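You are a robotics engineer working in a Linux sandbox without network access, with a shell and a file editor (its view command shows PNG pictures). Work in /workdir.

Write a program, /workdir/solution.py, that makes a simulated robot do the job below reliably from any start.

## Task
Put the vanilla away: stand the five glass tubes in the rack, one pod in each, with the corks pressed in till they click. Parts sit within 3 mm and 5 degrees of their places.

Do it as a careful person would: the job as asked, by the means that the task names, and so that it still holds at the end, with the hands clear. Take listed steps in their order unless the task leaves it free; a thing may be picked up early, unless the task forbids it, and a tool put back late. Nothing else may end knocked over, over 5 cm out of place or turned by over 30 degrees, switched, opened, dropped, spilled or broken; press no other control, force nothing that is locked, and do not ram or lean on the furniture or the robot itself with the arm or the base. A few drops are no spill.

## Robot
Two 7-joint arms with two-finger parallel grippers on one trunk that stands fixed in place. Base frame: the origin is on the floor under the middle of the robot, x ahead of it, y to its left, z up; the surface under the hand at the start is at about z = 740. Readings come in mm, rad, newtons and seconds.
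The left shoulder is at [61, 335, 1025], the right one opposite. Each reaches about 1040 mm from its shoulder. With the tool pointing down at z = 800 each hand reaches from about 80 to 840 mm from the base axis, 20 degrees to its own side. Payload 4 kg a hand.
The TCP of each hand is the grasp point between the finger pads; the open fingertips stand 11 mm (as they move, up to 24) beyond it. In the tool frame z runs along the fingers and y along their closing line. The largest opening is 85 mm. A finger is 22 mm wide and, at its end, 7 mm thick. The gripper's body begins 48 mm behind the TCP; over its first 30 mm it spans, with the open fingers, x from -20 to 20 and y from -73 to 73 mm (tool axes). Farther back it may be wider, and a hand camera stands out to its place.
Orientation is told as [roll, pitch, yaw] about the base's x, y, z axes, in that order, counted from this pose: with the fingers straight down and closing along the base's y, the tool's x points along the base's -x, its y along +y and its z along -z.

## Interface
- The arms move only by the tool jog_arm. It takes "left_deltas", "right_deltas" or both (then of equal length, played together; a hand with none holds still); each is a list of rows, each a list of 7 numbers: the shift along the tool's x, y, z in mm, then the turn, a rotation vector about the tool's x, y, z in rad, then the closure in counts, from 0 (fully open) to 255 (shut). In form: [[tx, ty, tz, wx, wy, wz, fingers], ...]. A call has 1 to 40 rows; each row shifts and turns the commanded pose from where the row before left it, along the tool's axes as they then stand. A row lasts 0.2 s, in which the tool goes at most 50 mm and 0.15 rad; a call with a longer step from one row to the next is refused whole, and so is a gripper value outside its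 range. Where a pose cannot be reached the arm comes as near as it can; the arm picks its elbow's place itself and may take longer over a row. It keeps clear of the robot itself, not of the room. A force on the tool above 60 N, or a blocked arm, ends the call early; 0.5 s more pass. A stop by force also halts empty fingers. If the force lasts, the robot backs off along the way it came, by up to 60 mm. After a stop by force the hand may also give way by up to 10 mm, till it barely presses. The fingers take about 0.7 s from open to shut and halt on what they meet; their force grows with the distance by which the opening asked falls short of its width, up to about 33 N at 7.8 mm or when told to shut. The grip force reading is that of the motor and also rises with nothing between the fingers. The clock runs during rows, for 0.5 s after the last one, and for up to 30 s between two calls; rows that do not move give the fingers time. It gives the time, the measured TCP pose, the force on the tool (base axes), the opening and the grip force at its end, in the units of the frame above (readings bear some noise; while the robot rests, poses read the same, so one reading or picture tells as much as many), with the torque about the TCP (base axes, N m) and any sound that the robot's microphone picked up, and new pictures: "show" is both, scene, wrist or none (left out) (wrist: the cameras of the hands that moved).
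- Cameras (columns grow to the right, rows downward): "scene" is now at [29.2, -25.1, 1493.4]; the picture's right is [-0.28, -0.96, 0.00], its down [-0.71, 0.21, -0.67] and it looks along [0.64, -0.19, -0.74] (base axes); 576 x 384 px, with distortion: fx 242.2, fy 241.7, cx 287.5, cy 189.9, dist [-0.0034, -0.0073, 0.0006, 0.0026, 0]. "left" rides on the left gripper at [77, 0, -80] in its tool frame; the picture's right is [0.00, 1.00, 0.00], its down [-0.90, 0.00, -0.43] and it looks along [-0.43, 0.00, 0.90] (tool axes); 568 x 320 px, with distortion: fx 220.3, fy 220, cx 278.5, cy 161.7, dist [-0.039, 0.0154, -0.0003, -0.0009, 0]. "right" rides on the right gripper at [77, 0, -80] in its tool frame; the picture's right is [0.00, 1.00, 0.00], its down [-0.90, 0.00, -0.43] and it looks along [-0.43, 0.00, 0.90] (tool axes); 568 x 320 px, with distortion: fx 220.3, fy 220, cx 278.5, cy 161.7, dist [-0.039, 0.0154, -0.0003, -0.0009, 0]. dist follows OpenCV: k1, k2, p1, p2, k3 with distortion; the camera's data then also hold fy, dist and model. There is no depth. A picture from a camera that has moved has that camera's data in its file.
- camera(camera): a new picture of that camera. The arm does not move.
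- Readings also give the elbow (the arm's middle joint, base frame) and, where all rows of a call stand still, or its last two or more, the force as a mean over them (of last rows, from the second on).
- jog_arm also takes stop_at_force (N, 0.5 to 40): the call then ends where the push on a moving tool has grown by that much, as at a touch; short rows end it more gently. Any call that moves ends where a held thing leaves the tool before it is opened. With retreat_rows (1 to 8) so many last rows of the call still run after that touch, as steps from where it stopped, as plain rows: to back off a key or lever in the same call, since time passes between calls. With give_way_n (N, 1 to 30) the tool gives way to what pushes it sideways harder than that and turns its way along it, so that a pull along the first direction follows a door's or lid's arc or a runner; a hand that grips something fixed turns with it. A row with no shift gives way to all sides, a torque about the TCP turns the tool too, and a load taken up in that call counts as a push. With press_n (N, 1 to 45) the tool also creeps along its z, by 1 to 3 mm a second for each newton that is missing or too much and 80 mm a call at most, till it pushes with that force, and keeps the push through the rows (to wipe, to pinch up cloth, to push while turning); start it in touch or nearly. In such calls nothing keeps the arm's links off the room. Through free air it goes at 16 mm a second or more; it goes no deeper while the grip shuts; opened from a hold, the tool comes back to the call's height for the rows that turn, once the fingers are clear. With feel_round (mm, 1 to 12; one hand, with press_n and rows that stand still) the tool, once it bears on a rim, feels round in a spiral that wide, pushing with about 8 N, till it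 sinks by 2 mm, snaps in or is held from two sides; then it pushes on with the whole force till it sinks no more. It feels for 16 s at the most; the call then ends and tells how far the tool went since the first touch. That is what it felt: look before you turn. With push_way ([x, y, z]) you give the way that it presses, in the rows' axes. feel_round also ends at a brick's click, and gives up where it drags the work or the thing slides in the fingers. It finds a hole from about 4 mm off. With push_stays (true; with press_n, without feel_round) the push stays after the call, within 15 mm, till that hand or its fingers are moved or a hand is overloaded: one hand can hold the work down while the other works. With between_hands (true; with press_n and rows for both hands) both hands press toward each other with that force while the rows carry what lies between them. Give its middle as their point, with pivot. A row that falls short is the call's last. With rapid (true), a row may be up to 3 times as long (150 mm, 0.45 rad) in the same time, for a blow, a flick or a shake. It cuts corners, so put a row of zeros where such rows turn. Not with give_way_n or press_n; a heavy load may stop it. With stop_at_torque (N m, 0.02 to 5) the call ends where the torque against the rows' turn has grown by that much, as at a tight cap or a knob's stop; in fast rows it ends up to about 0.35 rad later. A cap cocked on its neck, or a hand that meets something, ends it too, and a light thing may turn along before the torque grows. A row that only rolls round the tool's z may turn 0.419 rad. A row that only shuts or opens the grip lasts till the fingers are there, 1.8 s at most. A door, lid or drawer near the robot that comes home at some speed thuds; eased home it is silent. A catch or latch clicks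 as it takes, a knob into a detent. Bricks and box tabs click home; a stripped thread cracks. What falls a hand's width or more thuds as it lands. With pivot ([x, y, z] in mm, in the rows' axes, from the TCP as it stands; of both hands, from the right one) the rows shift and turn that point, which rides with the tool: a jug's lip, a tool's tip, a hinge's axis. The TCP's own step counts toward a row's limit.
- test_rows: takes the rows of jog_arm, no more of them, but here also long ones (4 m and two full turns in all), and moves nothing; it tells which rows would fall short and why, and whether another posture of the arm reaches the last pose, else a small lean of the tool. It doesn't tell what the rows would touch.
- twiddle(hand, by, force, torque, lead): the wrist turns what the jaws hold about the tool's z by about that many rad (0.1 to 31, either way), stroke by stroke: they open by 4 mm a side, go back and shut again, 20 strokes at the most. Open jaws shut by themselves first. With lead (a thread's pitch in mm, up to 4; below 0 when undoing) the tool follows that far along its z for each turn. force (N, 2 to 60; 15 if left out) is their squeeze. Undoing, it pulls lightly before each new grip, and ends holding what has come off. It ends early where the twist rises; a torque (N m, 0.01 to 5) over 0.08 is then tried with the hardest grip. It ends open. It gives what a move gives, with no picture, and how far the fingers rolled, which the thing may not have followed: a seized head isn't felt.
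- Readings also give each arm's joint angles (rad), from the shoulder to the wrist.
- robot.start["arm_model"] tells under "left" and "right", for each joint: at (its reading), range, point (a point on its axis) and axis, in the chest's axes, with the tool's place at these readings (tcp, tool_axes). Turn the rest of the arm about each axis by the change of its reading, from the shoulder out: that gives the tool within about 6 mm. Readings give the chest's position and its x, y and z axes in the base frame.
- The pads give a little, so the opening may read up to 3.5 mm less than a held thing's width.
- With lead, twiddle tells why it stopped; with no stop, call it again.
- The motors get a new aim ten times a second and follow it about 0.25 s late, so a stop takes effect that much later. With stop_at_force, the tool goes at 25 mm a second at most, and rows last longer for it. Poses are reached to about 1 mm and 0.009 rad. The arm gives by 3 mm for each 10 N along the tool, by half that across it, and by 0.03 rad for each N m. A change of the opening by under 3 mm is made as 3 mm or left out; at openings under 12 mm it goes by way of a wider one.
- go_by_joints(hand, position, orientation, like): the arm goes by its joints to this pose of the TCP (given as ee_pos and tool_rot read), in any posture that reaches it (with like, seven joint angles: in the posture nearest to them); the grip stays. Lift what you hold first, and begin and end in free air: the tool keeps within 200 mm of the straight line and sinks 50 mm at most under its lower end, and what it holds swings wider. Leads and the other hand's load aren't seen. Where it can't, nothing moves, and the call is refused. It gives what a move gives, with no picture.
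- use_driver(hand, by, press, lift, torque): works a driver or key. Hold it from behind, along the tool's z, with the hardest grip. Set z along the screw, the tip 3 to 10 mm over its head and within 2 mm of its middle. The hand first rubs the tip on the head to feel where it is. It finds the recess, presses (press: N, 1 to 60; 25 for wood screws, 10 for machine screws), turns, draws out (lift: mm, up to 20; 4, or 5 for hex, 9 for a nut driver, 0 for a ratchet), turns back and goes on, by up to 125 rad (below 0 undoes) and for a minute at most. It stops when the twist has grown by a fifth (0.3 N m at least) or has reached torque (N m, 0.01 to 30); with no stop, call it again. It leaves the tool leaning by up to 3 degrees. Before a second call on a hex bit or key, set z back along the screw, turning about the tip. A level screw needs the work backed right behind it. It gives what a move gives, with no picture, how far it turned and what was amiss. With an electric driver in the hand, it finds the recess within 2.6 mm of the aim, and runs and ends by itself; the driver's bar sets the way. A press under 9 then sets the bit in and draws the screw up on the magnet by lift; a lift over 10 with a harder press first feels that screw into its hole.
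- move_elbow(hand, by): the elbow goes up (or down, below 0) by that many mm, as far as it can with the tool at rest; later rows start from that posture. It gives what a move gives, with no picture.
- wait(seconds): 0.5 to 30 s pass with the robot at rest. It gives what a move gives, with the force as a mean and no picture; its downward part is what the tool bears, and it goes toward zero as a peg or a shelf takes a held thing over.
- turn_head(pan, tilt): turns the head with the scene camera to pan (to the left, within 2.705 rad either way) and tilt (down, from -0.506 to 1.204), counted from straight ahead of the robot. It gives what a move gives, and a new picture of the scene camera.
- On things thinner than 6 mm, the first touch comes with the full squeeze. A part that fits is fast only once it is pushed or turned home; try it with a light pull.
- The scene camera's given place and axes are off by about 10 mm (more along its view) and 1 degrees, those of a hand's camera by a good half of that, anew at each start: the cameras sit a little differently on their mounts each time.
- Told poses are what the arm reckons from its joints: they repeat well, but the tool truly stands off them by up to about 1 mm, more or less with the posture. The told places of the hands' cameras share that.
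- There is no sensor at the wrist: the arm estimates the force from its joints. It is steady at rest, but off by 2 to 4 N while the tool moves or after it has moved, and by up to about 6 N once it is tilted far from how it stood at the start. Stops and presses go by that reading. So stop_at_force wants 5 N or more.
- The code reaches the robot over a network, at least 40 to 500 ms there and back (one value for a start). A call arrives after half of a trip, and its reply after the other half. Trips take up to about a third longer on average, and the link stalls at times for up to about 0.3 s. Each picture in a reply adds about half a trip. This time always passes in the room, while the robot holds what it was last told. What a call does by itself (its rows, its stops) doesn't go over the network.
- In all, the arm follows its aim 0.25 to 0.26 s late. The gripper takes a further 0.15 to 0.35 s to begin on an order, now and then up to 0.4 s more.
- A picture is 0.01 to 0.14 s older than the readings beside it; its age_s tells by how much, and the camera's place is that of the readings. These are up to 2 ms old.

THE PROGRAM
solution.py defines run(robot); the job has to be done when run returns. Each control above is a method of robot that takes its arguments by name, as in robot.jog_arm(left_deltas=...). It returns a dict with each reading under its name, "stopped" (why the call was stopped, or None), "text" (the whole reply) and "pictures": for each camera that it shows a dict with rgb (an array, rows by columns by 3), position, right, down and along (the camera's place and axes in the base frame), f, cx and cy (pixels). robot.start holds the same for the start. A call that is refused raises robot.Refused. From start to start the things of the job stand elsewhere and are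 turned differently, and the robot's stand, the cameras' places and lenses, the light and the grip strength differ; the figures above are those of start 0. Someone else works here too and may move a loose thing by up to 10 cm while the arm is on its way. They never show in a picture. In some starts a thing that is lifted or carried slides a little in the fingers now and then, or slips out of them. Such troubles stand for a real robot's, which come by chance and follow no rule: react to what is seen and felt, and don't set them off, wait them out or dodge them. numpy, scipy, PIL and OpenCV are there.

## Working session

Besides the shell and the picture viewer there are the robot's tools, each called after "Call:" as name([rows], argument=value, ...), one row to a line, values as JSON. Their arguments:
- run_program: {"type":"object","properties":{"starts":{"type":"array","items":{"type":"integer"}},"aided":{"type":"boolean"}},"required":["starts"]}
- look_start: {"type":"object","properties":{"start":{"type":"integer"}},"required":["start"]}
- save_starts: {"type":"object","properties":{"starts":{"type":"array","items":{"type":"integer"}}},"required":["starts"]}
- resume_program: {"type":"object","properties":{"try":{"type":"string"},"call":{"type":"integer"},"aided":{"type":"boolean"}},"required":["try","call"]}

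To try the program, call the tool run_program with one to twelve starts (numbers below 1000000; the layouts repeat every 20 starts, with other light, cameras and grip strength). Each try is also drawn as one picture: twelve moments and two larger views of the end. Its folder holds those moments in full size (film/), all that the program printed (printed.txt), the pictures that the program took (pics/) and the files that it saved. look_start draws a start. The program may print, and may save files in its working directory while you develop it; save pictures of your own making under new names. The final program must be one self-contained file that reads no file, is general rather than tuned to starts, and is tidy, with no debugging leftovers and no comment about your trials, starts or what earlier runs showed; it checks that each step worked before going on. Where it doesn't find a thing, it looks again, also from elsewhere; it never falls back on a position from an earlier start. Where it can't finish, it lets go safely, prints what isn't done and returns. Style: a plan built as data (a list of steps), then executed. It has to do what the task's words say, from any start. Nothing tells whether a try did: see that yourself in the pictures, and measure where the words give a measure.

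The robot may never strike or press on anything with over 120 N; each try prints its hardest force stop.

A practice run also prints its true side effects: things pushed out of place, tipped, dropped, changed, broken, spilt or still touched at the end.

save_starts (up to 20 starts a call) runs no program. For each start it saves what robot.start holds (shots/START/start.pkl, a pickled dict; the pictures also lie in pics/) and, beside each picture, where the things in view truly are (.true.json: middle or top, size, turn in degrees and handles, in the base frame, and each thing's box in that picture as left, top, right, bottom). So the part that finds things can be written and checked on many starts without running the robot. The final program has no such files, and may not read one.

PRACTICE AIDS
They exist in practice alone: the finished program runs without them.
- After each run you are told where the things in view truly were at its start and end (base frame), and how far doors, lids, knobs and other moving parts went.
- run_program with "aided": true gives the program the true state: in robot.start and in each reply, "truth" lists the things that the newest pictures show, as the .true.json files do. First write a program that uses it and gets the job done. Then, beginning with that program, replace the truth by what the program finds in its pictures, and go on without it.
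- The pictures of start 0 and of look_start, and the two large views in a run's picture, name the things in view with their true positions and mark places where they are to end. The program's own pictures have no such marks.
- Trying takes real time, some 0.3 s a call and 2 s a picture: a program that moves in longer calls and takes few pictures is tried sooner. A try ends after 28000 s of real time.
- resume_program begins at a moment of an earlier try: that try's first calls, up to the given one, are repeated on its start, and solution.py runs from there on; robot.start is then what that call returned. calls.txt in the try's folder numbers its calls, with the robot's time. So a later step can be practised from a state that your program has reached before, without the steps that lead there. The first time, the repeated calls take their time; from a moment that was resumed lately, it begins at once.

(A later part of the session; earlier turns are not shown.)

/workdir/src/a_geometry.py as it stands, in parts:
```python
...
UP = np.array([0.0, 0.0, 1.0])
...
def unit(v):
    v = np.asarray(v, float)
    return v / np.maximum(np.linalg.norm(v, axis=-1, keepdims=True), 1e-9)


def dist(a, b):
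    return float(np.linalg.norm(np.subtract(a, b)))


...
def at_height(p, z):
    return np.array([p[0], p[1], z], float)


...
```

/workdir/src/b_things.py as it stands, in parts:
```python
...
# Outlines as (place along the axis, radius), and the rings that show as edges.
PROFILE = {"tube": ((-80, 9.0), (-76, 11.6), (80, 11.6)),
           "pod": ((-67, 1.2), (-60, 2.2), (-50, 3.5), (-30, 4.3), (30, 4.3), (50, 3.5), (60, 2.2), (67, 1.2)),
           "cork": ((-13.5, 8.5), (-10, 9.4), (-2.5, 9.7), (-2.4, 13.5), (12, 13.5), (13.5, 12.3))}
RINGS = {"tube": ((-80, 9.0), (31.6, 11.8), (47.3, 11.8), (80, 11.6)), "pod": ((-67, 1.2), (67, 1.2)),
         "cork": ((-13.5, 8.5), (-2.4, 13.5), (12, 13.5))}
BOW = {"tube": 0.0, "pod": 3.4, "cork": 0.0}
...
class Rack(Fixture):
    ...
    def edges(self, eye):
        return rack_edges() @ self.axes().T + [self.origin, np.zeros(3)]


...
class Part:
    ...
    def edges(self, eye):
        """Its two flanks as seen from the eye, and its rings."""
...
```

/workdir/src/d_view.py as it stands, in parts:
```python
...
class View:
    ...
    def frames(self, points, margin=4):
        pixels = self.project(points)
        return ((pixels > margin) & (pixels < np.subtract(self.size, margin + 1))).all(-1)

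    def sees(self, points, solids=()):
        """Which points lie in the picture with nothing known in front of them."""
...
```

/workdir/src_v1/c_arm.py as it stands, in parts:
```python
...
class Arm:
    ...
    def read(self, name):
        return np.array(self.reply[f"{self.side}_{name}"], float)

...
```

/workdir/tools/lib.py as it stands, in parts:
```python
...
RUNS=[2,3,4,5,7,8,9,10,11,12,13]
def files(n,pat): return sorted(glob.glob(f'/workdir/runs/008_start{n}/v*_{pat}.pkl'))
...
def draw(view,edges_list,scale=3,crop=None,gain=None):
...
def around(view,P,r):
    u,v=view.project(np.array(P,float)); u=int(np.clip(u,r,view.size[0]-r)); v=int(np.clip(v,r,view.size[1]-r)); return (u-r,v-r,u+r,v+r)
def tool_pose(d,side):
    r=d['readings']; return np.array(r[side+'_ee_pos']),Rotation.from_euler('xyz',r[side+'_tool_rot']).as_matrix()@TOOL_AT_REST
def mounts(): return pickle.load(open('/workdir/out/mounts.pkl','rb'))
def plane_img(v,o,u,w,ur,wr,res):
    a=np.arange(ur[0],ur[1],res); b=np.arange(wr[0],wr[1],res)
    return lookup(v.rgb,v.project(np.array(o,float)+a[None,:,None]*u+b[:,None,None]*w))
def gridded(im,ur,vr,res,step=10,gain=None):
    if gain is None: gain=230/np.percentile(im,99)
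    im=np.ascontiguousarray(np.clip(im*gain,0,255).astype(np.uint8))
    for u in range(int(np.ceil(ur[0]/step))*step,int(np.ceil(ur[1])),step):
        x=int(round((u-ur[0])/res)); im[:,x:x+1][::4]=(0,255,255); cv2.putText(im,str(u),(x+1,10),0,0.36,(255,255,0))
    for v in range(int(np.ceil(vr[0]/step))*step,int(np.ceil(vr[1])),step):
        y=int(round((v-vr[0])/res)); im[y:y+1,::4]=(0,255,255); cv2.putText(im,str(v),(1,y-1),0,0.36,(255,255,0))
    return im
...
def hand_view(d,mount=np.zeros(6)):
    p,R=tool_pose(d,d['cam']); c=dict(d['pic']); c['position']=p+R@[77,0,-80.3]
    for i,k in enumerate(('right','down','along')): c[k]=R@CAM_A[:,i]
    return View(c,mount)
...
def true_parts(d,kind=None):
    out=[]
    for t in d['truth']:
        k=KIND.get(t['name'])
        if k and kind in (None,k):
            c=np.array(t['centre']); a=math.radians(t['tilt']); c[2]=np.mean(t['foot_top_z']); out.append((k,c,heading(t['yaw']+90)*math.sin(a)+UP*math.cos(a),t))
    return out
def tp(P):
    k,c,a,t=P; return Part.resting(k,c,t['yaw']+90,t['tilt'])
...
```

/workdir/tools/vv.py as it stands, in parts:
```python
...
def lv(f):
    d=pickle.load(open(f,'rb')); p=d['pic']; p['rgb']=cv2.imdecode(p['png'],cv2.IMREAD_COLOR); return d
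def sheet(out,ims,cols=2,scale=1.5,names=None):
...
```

```bash
cd /workdir; cat src_v1/b_things.py | sed -n 1,90p; cat tools/vv.py; cat /tmp/cal2.py; cat /tmp/p1.py; ls runs/008_start2 | head -150 | tr '\n' ' '
```

```text
# ---------------------------------------------------------------- the things (mm)

TABLE = 740.0
HOLE_PITCH, RACK_TOP, RACK_FLOOR = 48.0, 88.0, 18.0
RACK_BOXES = (((0, 0, 9), (45, 135, 9)), ((0, 0, 83.5), (22, 135, 4.5)), ((0, 0, 21), (22, 135, 3)),
              ((0, 129, 48.5), (22, 6, 30.5)), ((0, -129, 48.5), (22, 6, 30.5)))
HALF_LENGTH = {"tube": 80.0, "pod": 67.0, "cork": 13.5}
RADIUS = {"tube": 11.7, "pod": 4.0, "cork": 13.5}
MOUTH = RACK_FLOOR + 2 * HALF_LENGTH["tube"]


@dataclass(eq=False)
class Part:
    """A tube, pod or cork; `axis` points to the end that belongs on top."""
    kind: str
    centre: np.ndarray
    axis: np.ndarray

    def along(self, s):
        return self.centre + np.multiply.outer(s, self.axis)

    @property
    def foot(self):
        return self.along(-HALF_LENGTH[self.kind])

    def from_tool(self, p, R):
        return Part(self.kind, p + R @ self.centre, R @ self.axis)

    def to_tool(self, p, R):
        return Part(self.kind, R.T @ (self.centre - p), R.T @ self.axis)

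    def gap(self, points):
        s = (points - self.centre) @ self.axis
        across = np.linalg.norm(points - self.along(s), axis=-1) - RADIUS[self.kind]
        return solid_gap(np.stack([across, np.abs(s) - HALF_LENGTH[self.kind]], -1))

    def cloud(self):
        half, r = HALF_LENGTH[self.kind], RADIUS[self.kind]
        ring = np.vstack([square_to(self.axis), -square_to(self.axis)]) * r
        return (self.along(np.linspace(-half, half, 9))[:, None] + ring).reshape(-1, 3)


@dataclass(eq=False)
class Rack:
    """`origin` is the middle of its foot, `normal` the azimuth that points away from its front."""
    origin: np.ndarray
    normal: float

    def axes(self):
        return turn(UP, self.normal)

    def hole(self, k, height=RACK_TOP):
        """A point on the axis of hole k, counted from the right."""
        return self.origin + self.axes() @ [0, (k - 2) * HOLE_PITCH, height]

    def tube(self, k):
        return Part("tube", self.hole(k, MOUTH - HALF_LENGTH["tube"]), UP)

    def gap(self, points):
        local = (points - self.origin) @ self.axes()
        return np.minimum(solid_gap(np.abs(local - [0, 0, 9]) - [45, 135, 9]),
                          solid_gap(np.abs(local - [0, 0, 44]) - [22, 135, 44]))


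@dataclass(eq=False)
class Limb:
    """A rod with round ends that stands for a piece of the other arm."""
    start: np.ndarray
    end: np.ndarray
    radius: float

    def gap(self, points):
        span = self.end - self.start
        s = np.clip((points - self.start) @ span / (span @ span), 0, 1)
        return np.linalg.norm(points - self.start - s[:, None] * span, axis=-1) - self.radius


def solid_gap(excess):
    return np.linalg.norm(np.maximum(excess, 0), axis=-1) + np.minimum(excess.max(axis=-1), 0)


def square_to(axis):
    """Two unit vectors square to the axis and to each other."""
    u = unit(np.cross(axis, UP if abs(axis[2]) < 0.9 else [1.0, 0, 0]))
    return np.array([u, np.cross(axis, u)])
import sys,pickle,numpy as np,cv2,glob
from PIL import Image, ImageDraw
def lv(f):
    d=pickle.load(open(f,'rb')); p=d['pic']; p['rgb']=cv2.imdecode(p['png'],cv2.IMREAD_COLOR); return d
def sheet(out,ims,cols=2,scale=1.5,names=None):
    ims=[Image.fromarray(np.ascontiguousarray(i)) for i in ims]
    w=int(max(i.width for i in ims)*scale); h=int(max(i.height for i in ims)*scale)
    W=Image.new('RGB',(w*cols,h*((len(ims)+cols-1)//cols)))
    for k,im in enumerate(ims):
        if scale!=1: im=im.resize((int(im.width*scale),int(im.height*scale)),Image.BICUBIC)
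        if names: ImageDraw.Draw(im).text((3,3),names[k],fill=(255,255,0))
        W.paste(im,((k%cols)*w,(k//cols)*h))
    W.save(out)
if __name__=='__main__':
    a=sys.argv[1:]; crop=None
    if a[3].startswith('c='): crop=tuple(map(int,a.pop(3)[2:].split(',')))
    ims=[lv(f)['pic']['rgb'] if f.endswith('.pkl') else np.array(Image.open(f).convert('RGB')) for f in a[3:]]
    if crop: ims=[i[crop[1]:crop[3],crop[0]:crop[2]] for i in ims]
    sheet(a[0],ims,int(a[1]),float(a[2]),[f.replace('runs/','') for f in a[3:]])
exec(open('/workdir/tools/lib.py').read())
PAD=np.array([[(-11,42.5,5),(-11,42.5,-24)],[(11,43.8,5),(11,43.8,-25)],[(11,49,6),(11,49,-25)],[(11,44.5,7.3),(11,48,7.3)],[(11,44.5,-27.5),(11,48,-27.5)],[(-8,42.5,10),(8,42.5,10)]],float)
AX=[1,1,1,2,2,2]
def pads():
    es=[line_edge(a*[1,s,1],b*[1,s,1],1.5 if i<3 else .8) for s in (1,-1) for i,(a,b) in enumerate(PAD)]
    return np.vstack(es),np.hstack([[i]*len(e) for i,e in enumerate(es)])
def calib(views,poses,rack,x0,reaches,use=True):
    for v in views: v.remount(x0[:6])
    seen=[v.sees(rack.edges(v.eye)[:,0],[rack]) for v in views]
    E=pads()[0]; F=[E@R.T+[p,np.zeros(3)] for p,R in poses]
    def edges_for(x):
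        x=x+x0; r=rack.shifted(x[6:])
        for v in views: v.remount(x[:6])
        return [np.vstack([r.edges(v.eye)[s],f]) if use else r.edges(v.eye)[s] for v,s,f in zip(views,seen,F)]
    x=x0+align(views,edges_for,[5,5,5,1,1,1,10,10,3],reaches)
    return x,F
data={}
for n in RUNS:
    for side in SIDES:
        D=[lv(f) for f in files(n,'calib_'+side)]
        views=[hand_view(d) for d in D]; rack=true_rack(D[0]); poses=[tool_pose(d,side) for d in D]
        data[n,side]=[views,poses,rack,calib(views,poses,rack,np.zeros(9),(8,8,6,5,4,3,3,2,2,1.2,1.2,.8,.8,.8),False)[0]]
X0=np.array([d[3] for d in data.values()]); print('rack only',X0[:,6:].mean(0),X0[:,6:].std(0))
for it in range(4):
    res=[]; X=[]
    for k,(views,poses,rack,x0) in data.items():
        x,F=calib(views,poses,rack,x0,(4,3,3,2,2,1.2,1.2,.8,.8)); X.append(x); idx=pads()[1]
        for v,f,(p,R) in zip(views,F,poses):
            px,nn=v.trace(f); o,w=v.nearest_edges(px,nn,1.5); row=[]
            for i in range(12):
                g=f.copy(); g[:,0]+=R[:,AX[i%6]]*(.1 if i<6 or AX[i%6]==2 else -.1); J=((v.trace(g)[0]-px)*nn).sum(1)/.1; m=idx==i
                row.append((o*w/J)[m].sum()/w[m].sum())
            res.append(row)
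    res=np.array(res); X=np.array(X); m=np.median(res,0); print(it,m,res.std(0),'\n  ',X[:,6:].mean(0),X[:,6:].std(0),(X-X0)[:,:6].mean(0),(X-X0)[:,:6].std(0))
    for i in range(6): PAD[i,:,AX[i]]+=(m[i]+m[i+6])/2
print(PAD); print(X[:,6:].reshape(-1,6)); print('mean of both',X[:,6:].reshape(-1,2,3).mean(1).std(0))
M={}
for k,x in zip(data,X): M[k]=x[:6]; r=data[k][2].shifted(x[6:]); M[k+('rack',)]=(r.origin,r.normal)
pickle.dump(M,open('out/mounts.pkl','wb'))
exec(open('/workdir/tools/lib.py').read())
M=mounts(); ims=[]
for kind,side in (('tube','left'),('pod','right'),('cork','right')):
  X=[];S=[];RR=[];RS=[];W=[]
  for n in RUNS:
    pre=files(n,f'pre_{kind}_{side}')
    for f in files(n,f'at_{kind}_{side}'):
        g=[q for q in pre if q<f][-1]; d=lv(f); views=[hand_view(lv(g),M[n,side]),hand_view(d,M[n,side])]; p,R=tool_pose(d,side)
        P=tp(min(true_parts(d,kind),key=lambda P:dist(P[1],p)))
        Q,x,s=fit_part(P,views,[3,3,3,2,2,2] if kind!='cork' else [3,3,3,.01,.01,.01]); X.append(x); S.append(s)
        for v in views:
            e=Q.edges(v.eye); m=v.sees(e[:,0],[Q]); px,nn=v.trace(e); o,w=v.nearest_edges(px,nn,1.5)
            sa=(e[:,0]-Q.centre)@Q.axis; rad=unit(e[:,0]-Q.along(sa)); Jr=((v.project(e[:,0]+.1*rad)-px)*nn).sum(1)*10; Js=((v.project(e[:,0]+.1*Q.axis)-px)*nn).sum(1)*10
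            RR.append((o,w*m,Jr,Js))
        if len(X) in (7,30): ims+=[draw(v,[(Q.edges(v.eye)[v.sees(Q.edges(v.eye)[:,0],[Q])],(0,255,0))],3 if kind!='cork' else 6,around(v,Q.centre,80 if kind!='cork' else 40)) for v in views]
  X=np.array(X); print(kind,X.mean(0),X.std(0),np.abs(X).max(0),'support',np.mean(S,0),np.min(S,0))
  o,w,Jr,Js=(np.array(a) for a in zip(*RR)); nf=9 if kind=='cork' else 28
  print(' flank dr',((o*w*Jr).sum(0)/(w*Jr*Jr+1e-9).sum(0))[:2*nf].reshape(2,-1)[:,::1 if nf==9 else 2])
  i=2*nf
  for pl,r in RINGS[kind]:
    c=4*math.ceil(r/2); sl=slice(i,i+c); i+=c; A=np.stack([Jr[:,sl].ravel(),Js[:,sl].ravel()],1); ww=w[:,sl].ravel()
    print(' ring',pl,r,'dr,ds',np.linalg.solve(A.T*ww@A+np.eye(2),A.T*ww@o[:,sl].ravel()),ww.sum().round())
sheet('out/a.png',ims,4,1)
calls.txt film film.png pics printed.txt solution.py v0002_survey_left.pkl v0004_survey_right.pkl v0005_survey_scene.pkl v0007_calib_left.pkl v0009_calib_left.pkl v0011_calib_left.pkl v0013_calib_left.pkl v0016_calib_right.pkl v0018_calib_right.pkl v0021_calib_right.pkl v0024_calib_right.pkl v0027_pre_tube_left.pkl v0029_at_tube_left.pkl v0032_lifted_tube_left.pkl v0035_held_tube_left.pkl v0036_seen_tube_right.pkl v0041_placed_tube_left.pkl v0043_pre_tube_left.pkl v0045_at_tube_left.pkl v0048_lifted_tube_left.pkl v0051_held_tube_left.pkl v0052_seen_tube_right.pkl v0057_placed_tube_left.pkl v0058_after_tube_right.pkl v0060_pre_tube_left.pkl v0062_at_tube_left.pkl v0065_lifted_tube_left.pkl v0068_held_tube_left.pkl v0069_seen_tube_right.pkl v0074_placed_tube_left.pkl v0076_pre_tube_left.pkl v0078_at_tube_left.pkl v0081_lifted_tube_left.pkl v0084_held_tube_left.pkl v0085_seen_tube_right.pkl v0090_placed_tube_left.pkl v0091_after_tube_right.pkl v0093_pre_tube_left.pkl v0095_at_tube_left.pkl v0098_lifted_tube_left.pkl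 v0101_held_tube_left.pkl v0102_seen_tube_right.pkl v0107_placed_tube_left.pkl v0110_done_tube_scene.pkl v0111_done_tube_right.pkl v0113_pre_pod_right.pkl v0115_at_pod_right.pkl v0118_lifted_pod_right.pkl v0122_held_pod_right.pkl v0123_seen_pod_left.pkl v0128_placed_pod_right.pkl v0130_pre_pod_right.pkl v0132_at_pod_right.pkl v0135_lifted_pod_right.pkl v0138_held_pod_right.pkl v0139_seen_pod_left.pkl v0144_placed_pod_right.pkl v0145_after_pod_left.pkl v0147_pre_pod_right.pkl v0149_at_pod_right.pkl v0152_lifted_pod_right.pkl v0155_held_pod_right.pkl v0156_seen_pod_left.pkl v0161_placed_pod_right.pkl v0163_pre_pod_right.pkl v0165_at_pod_right.pkl v0168_lifted_pod_right.pkl v0171_held_pod_right.pkl v0172_seen_pod_left.pkl v0177_placed_pod_right.pkl v0178_after_pod_left.pkl v0180_pre_pod_right.pkl v0182_at_pod_right.pkl v0185_lifted_pod_right.pkl v0188_held_pod_right.pkl v0189_seen_pod_left.pkl v0194_placed_pod_right.pkl v0197_done_pod_scene.pkl v0198_done_pod_right.pkl v0200_pre_cork_right.pkl v0202_at_cork_right.pkl v0205_lifted_cork_right.pkl v0208_held_cork_right.pkl v0209_seen_cork_left.pkl v0218_placed_cork_right.pkl v0220_pre_cork_right.pkl v0222_at_cork_right.pkl v0225_lifted_cork_right.pkl v0228_held_cork_right.pkl v0229_seen_cork_left.pkl v0239_placed_cork_right.pkl v0240_after_cork_left.pkl v0242_pre_cork_right.pkl v0244_at_cork_right.pkl v0247_lifted_cork_right.pkl v0250_held_cork_right.pkl v0251_seen_cork_left.pkl v0261_placed_cork_right.pkl v0263_pre_cork_right.pkl v0265_at_cork_right.pkl v0268_lifted_cork_right.pkl v0271_held_cork_right.pkl v0272_seen_cork_left.pkl v0283_placed_cork_right.pkl v0284_after_cork_left.pkl v0286_pre_cork_right.pkl v0288_at_cork_right.pkl v0291_lifted_cork_right.pkl v0294_held_cork_right.pkl v0295_seen_cork_left.pkl v0307_placed_cork_right.pkl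 v0310_done_cork_scene.pkl v0311_done_cork_right.pkl 
```

View /workdir/start0/pics/000_scene.png

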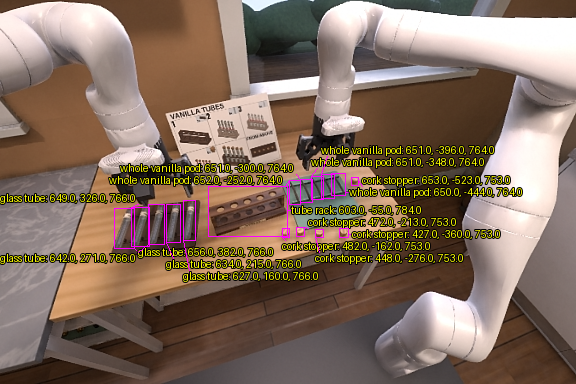

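```bash
cd /workdir; R=runs/008_start2; python3 tools/vv.py out/a.png 3 1 $R/v0002* $R/v0004* $R/v0005* $R/v0007* $R/v0009* $R/v0016* $R/v0043* $R/v0045* $R/v0051* $R/v0052* $R/v0130* $R/v0132* $R/v0138* $R/v0139* $R/v0145*; python3 tools/vv.py out/b.png 3 1 $R/v0220* $R/v0222* $R/v0225* $R/v0228* $R/v0229* $R/v0239* $R/v0240* $R/v0198* $R/v0311*
```

```text
(no output)
```

View /workdir/out/a.png

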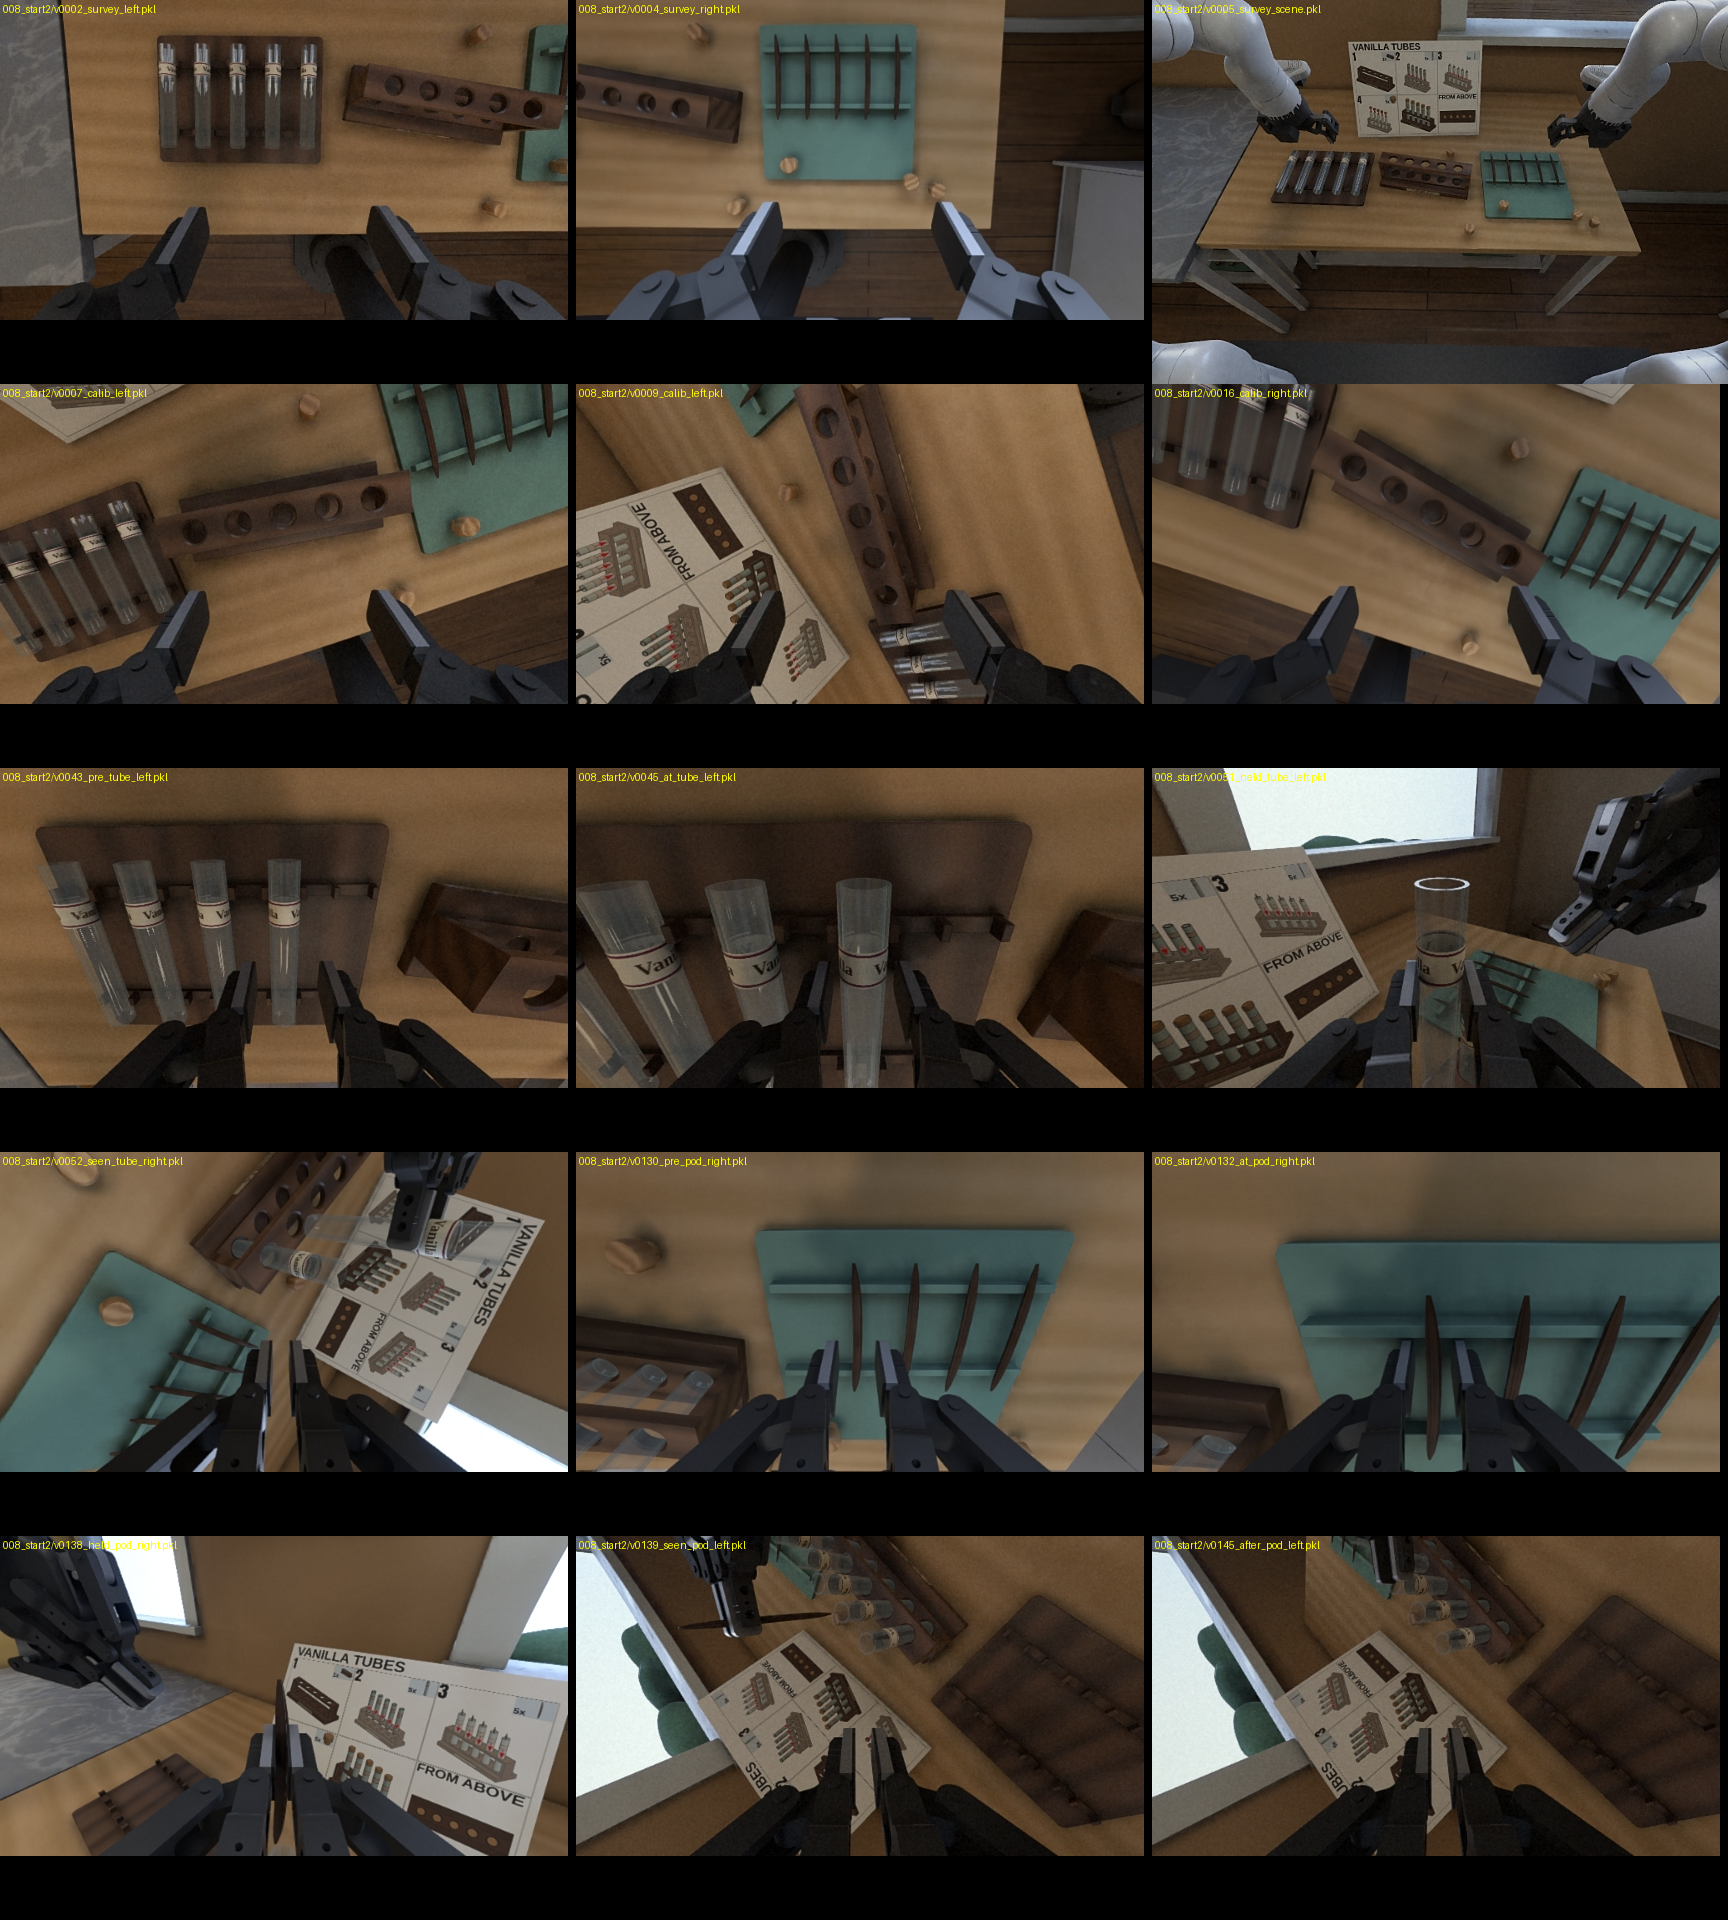

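View /workdir/out/b.png

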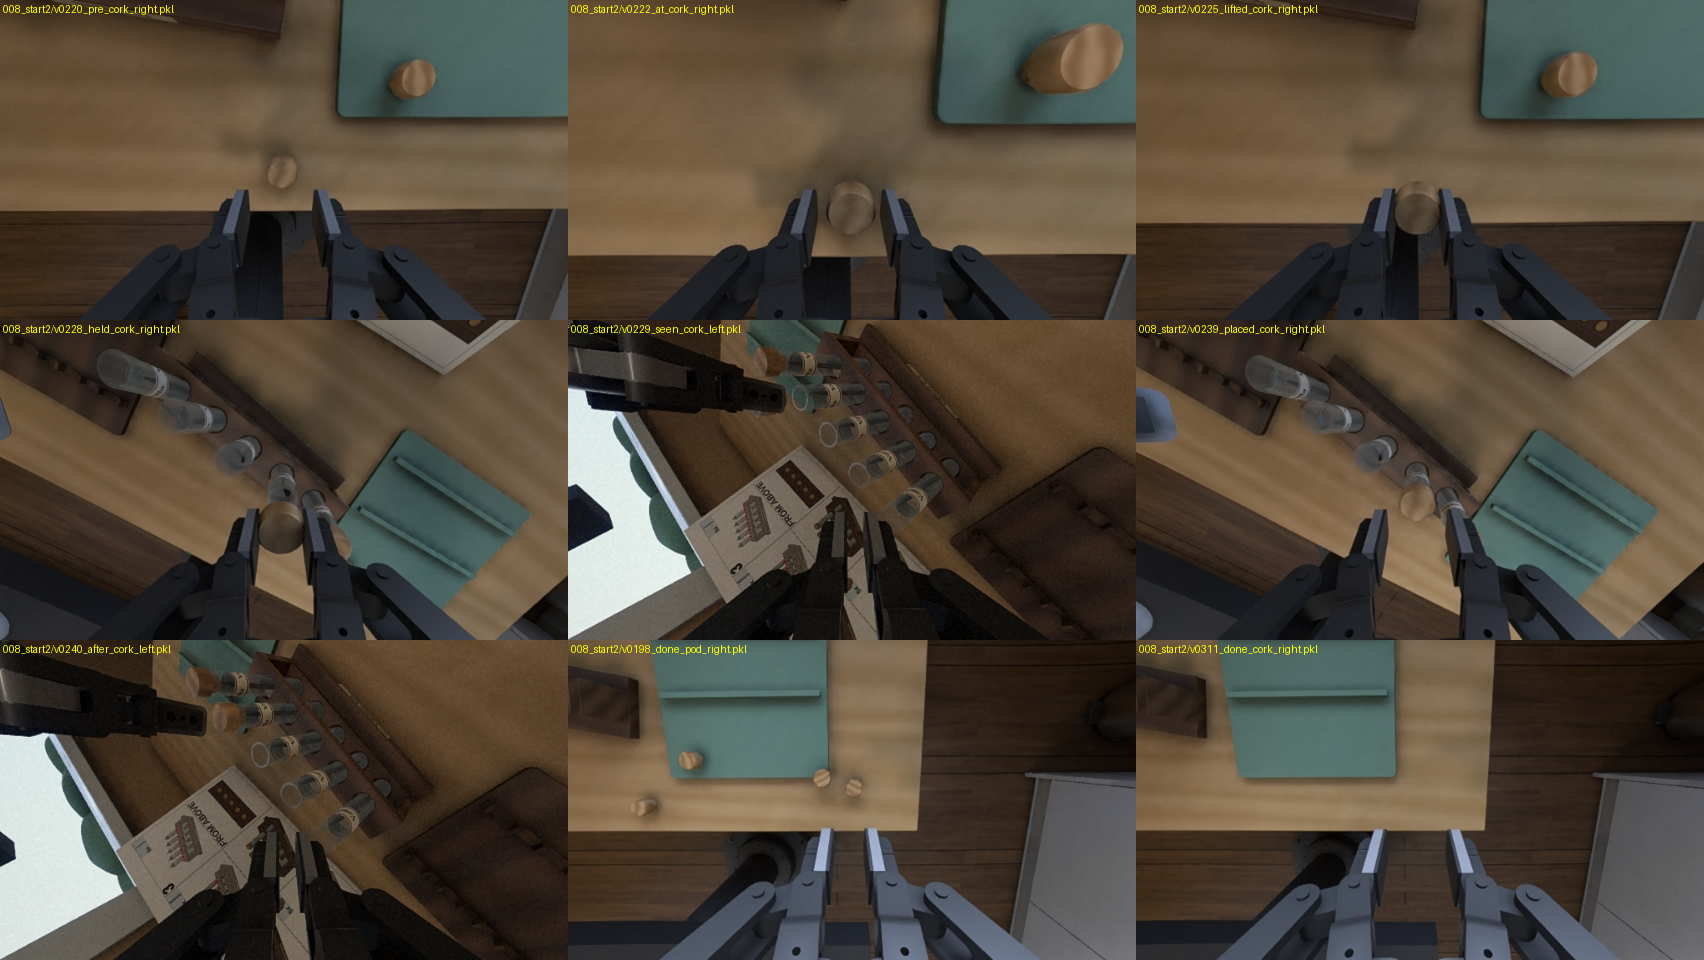

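```bash
cd /workdir; cat > /tmp/p2.py <<'EOF'
exec(open('/workdir/tools/lib.py').read())
M=mounts(); ims=[]
d=lv(files(2,'at_tube_left')[0]); print(d['truth'][0]); print(d['pic'].keys())
# rectified pictures of tubes on the plane through the top line, and corks from the side
for n in (2,5,9):
    f=files(n,'at_tube_left')[1]; d=lv(f); v=hand_view(d,M[n,'left']); p,R=tool_pose(d,'left')
    P=tp(min(true_parts(d,'tube'),key=lambda P:dist(P[1],p)))
    im=plane_img(v,P.centre+UP*11.7,P.axis,-P.side,(-10,90),(-18,18),0.1); ims.append(gridded(im,(-10,90),(-18,18),0.1,10))
sheet('out/a.png',ims,1,1)
ims=[]
for n in RUNS:
    for f in files(n,'seen_cork_left')[2:3]+files(n,'after_cork_left')[1:2]:
        d=lv(f); v=hand_view(d,M[n,'left'])
        C=[tp(P) for P in true_parts(d,'cork') if 915<P[1][2]<925 and P[3]['tilt']<3]
        C=[P for P in C if v.frames(P.centre,40)]
        if not C: continue
        P=min(C,key=lambda P:dist(P.centre,v.eye)); e=P.edges(v.eye)
        ims.append(draw(v,[(e[v.sees(e[:,0],[P])],(0,255,0))],6,around(v,P.centre,28)))
for n in RUNS:
    for f in files(n,'at_cork_right'):
        d=lv(f); v=hand_view(d,M[n,'right']); p,R=tool_pose(d,'right')
        C=[tp(P) for P in true_parts(d,'cork') if P[1][2]<790 and 40<dist(P[1],p)<150]
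        C=[P for P in C if v.frames(P.centre,50)]
        if not C: continue
        P=C[0]; e=P.edges(v.eye)
        ims.append(draw(v,[(e[v.sees(e[:,0],[P])],(0,255,0))],3,around(v,P.centre,56)))
sheet('out/b.png',ims[:5]+ims[-10:],5,1)
EOF
python3 /tmp/p2.py
```

```text
{'name': 'tube rack', 'centre': [623.0, 47.0, 784.0], 'size': [270.0, 90.0, 88.0], 'yaw': -99.0, 'tilt': 0, 'foot_top_z': [740.0, 828.0]}
dict_keys(['position', 'right', 'down', 'along', 'f', 'cx', 'cy', 'fy', 'dist', 'model', 'age_s', 'png', 'rgb'])
```

View /workdir/out/a.png

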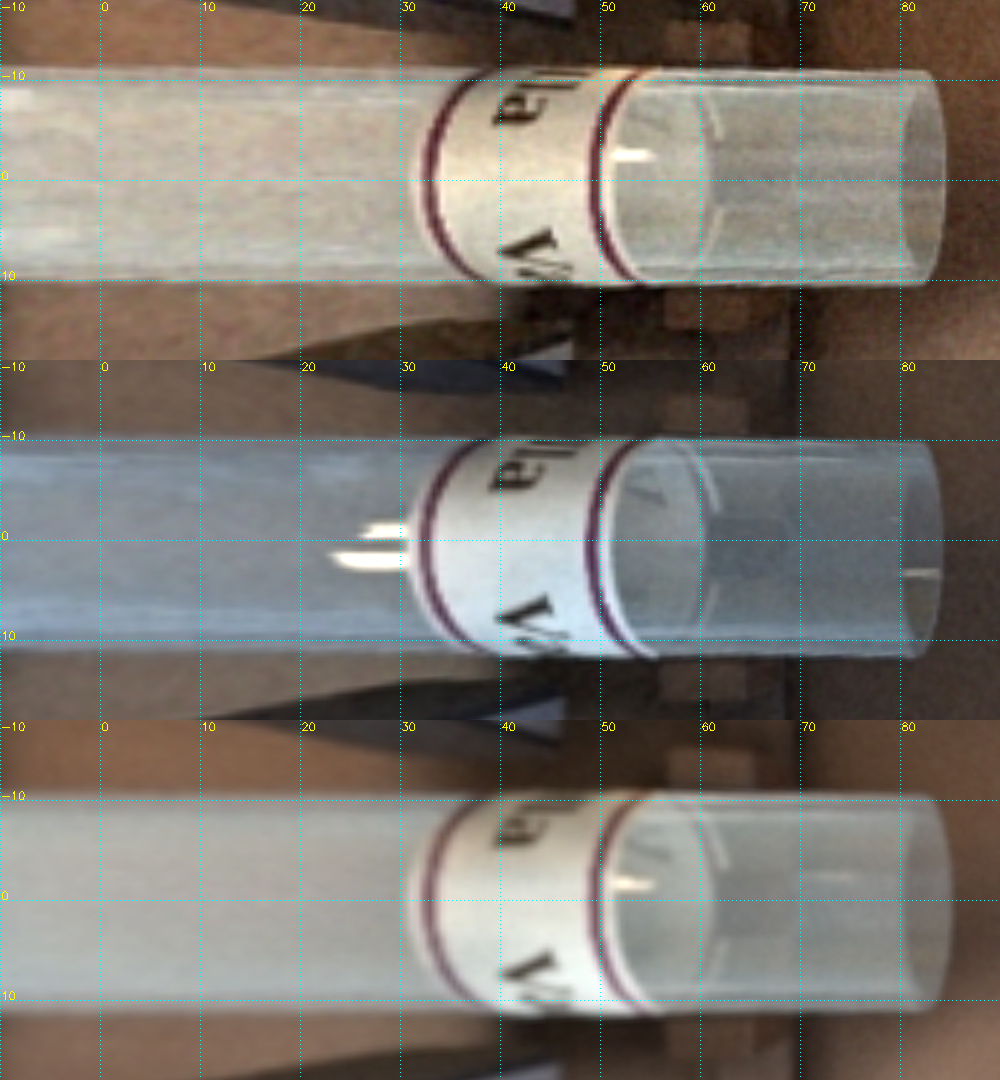

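View /workdir/out/b.png

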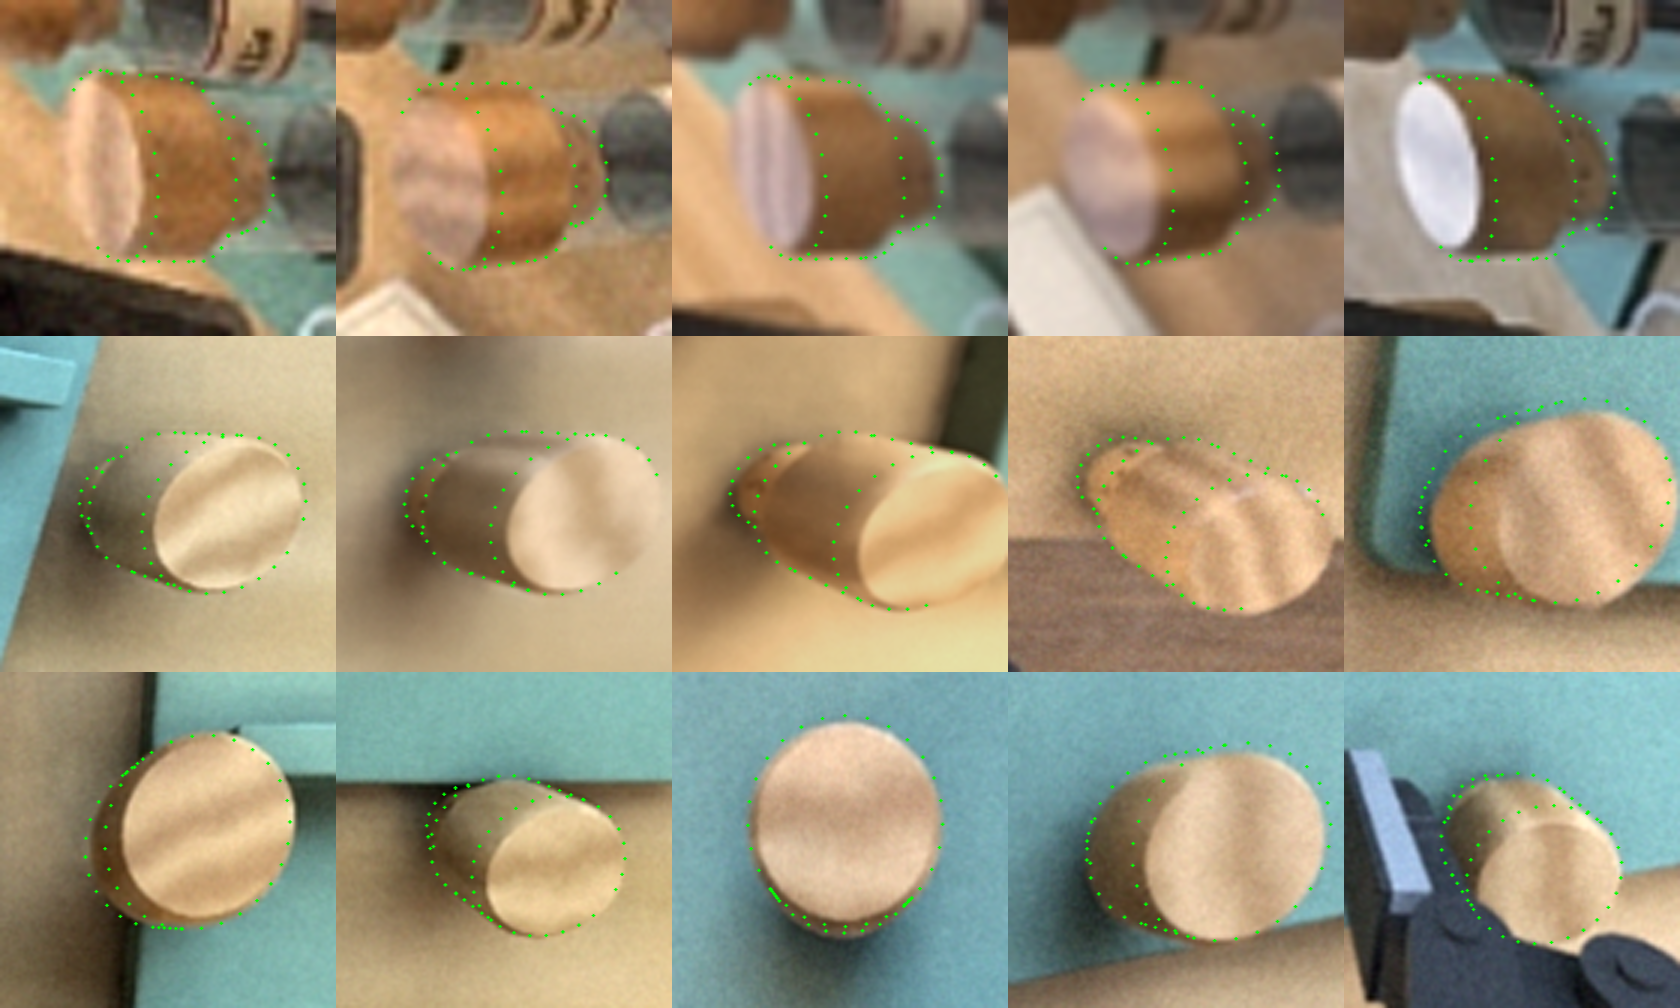

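```bash
cd /workdir; python3 - <<'EOF'
s=open('src/b_things.py').read()
s=s.replace('"tube": ((-80, 9.0), (-76, 11.6), (80, 11.6))','"tube": ((-80, 8.5), (-76, 11.6), (80, 11.6))')
s=s.replace('((-13.5, 8.5), (-10, 9.4), (-2.5, 9.7), (-2.4, 13.5), (12, 13.5), (13.5, 12.3))','((-13.5, 8.3), (-10, 9.3), (-2.5, 9.6), (-2.4, 13.3), (11, 13.3), (13.5, 12.1))')
s=s.replace('((-80, 9.0), (31.6, 11.8), (47.3, 11.8), (80, 11.6))','((-80, 8.5), (33.8, 11.8), (48.5, 11.8), (80, 11.6))')
s=s.replace('((-13.5, 8.5), (-2.4, 13.5), (12, 13.5))','((-13.5, 8.3), (-2.4, 13.3), (13.5, 12.1))')
open('src/b_things.py','w').write(s)
EOF
python3 /tmp/p1.py
cat > /tmp/p3.py <<'EOF'
exec(open('/workdir/tools/lib.py').read())
M=mounts(); ims=[]
for n in (2,9):
    d=lv(files(n,'survey_left')[0]); v=hand_view(d,M[n,'left']); T=[tp(P) for P in true_parts(lv(files(n,'survey_scene')[0]),'tube')]
    c=np.mean([t.centre for t in T],0); a=unit(np.mean([t.axis for t in T],0)); s=np.cross(UP,a)
    ims.append(gridded(plane_img(v,at_height(c,750),-s,-a,(-180,180),(-170,190),.5),(-180,180),(-170,190),.5,20))
    d=lv(files(n,'survey_right')[0]); v=hand_view(d,M[n,'right']); T=[tp(P) for P in true_parts(lv(files(n,'survey_scene')[0]),'pod')]
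    c=np.mean([t.centre for t in T],0); a=unit(np.mean([t.axis for t in T],0)); s=np.cross(UP,a)
    ims.append(gridded(plane_img(v,at_height(c,750 if n==2 else 762),-s,-a,(-180,180),(-170,190),.5),(-180,180),(-170,190),.5,20))
sheet('out/b.png',ims,2,1)
for n in RUNS:
    for f in files(n,'*'):
        for t in lv(f)['truth']:
            if 'board' in t['name'] or 'card' in t['name']: print(n,t)
        if int(f.split('/v')[1][:4])>30: break
EOF
python3 /tmp/p3.py | sort -u | head
```

```text
tube [ 0.15 -0.09  1.47 -0.    1.01  0.04] [0.45 0.37 0.69 0.13 0.52 0.31] [1.26 0.86 2.98 0.33 1.79 0.56] support [0.73 0.75] [0.59 0.65]
 flank dr [[ 0.    0.03  0.    0.2   0.23  0.19  0.23  0.28  0.34  0.37  0.27  0.51  0.4   0.44]
 [ 0.    0.03 -0.07  0.16  0.24  0.22  0.21  0.24  0.26  0.31  0.38  0.42  0.32  0.32]]
 ring -80 8.5 dr,ds [-0.26  0.68] 62.0
 ring 33.8 11.8 dr,ds [0.23 0.45] 1185.0
 ring 48.5 11.8 dr,ds [0.31 0.25] 1164.0
 ring 80 11.6 dr,ds [-0.04 -0.15] 1475.0
pod [-0.35 -0.44  0.56 -0.    0.65 -0.01] [0.62 0.8  0.7  0.09 0.31 0.19] [1.59 1.76 1.89 0.26 1.23 0.43] support [0.82 0.86] [0.77 0.79]
 flank dr [[-0.1   0.24  0.13  0.22 -0.01 -0.06 -0.11 -0.12 -0.08 -0.03 -0.03  0.08 -0.21  0.08]
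 [-0.17  0.05 -0.04  0.18  0.04 -0.01  0.01  0.04  0.05  0.09  0.02  0.06 -0.22 -0.02]]
 ring -67 1.2 dr,ds [0.18 2.09] 106.0
 ring 67 1.2 dr,ds [0.   0.09] 322.0
cork [-0.67 -0.    0.07  0.   -0.   -0.  ] [0.58 0.65 0.66 0.   0.   0.  ] [1.63 1.39 1.93 0.   0.   0.  ] support [0.58 0.64] [0.17 0.2 ]
 flank dr [[ 0.    0.    0.    0.    0.02  0.05  0.06  0.06  0.41]
 [ 0.    0.    0.    0.    0.03  0.03  0.01  0.   -0.09]]
 ring -13.5 8.3 dr,ds [0.53 0.77] 18.0
 ring -2.4 13.3 dr,ds [0.02 0.16] 745.0
 ring 13.5 12.1 dr,ds [-0.04  0.01] 1501.0
```

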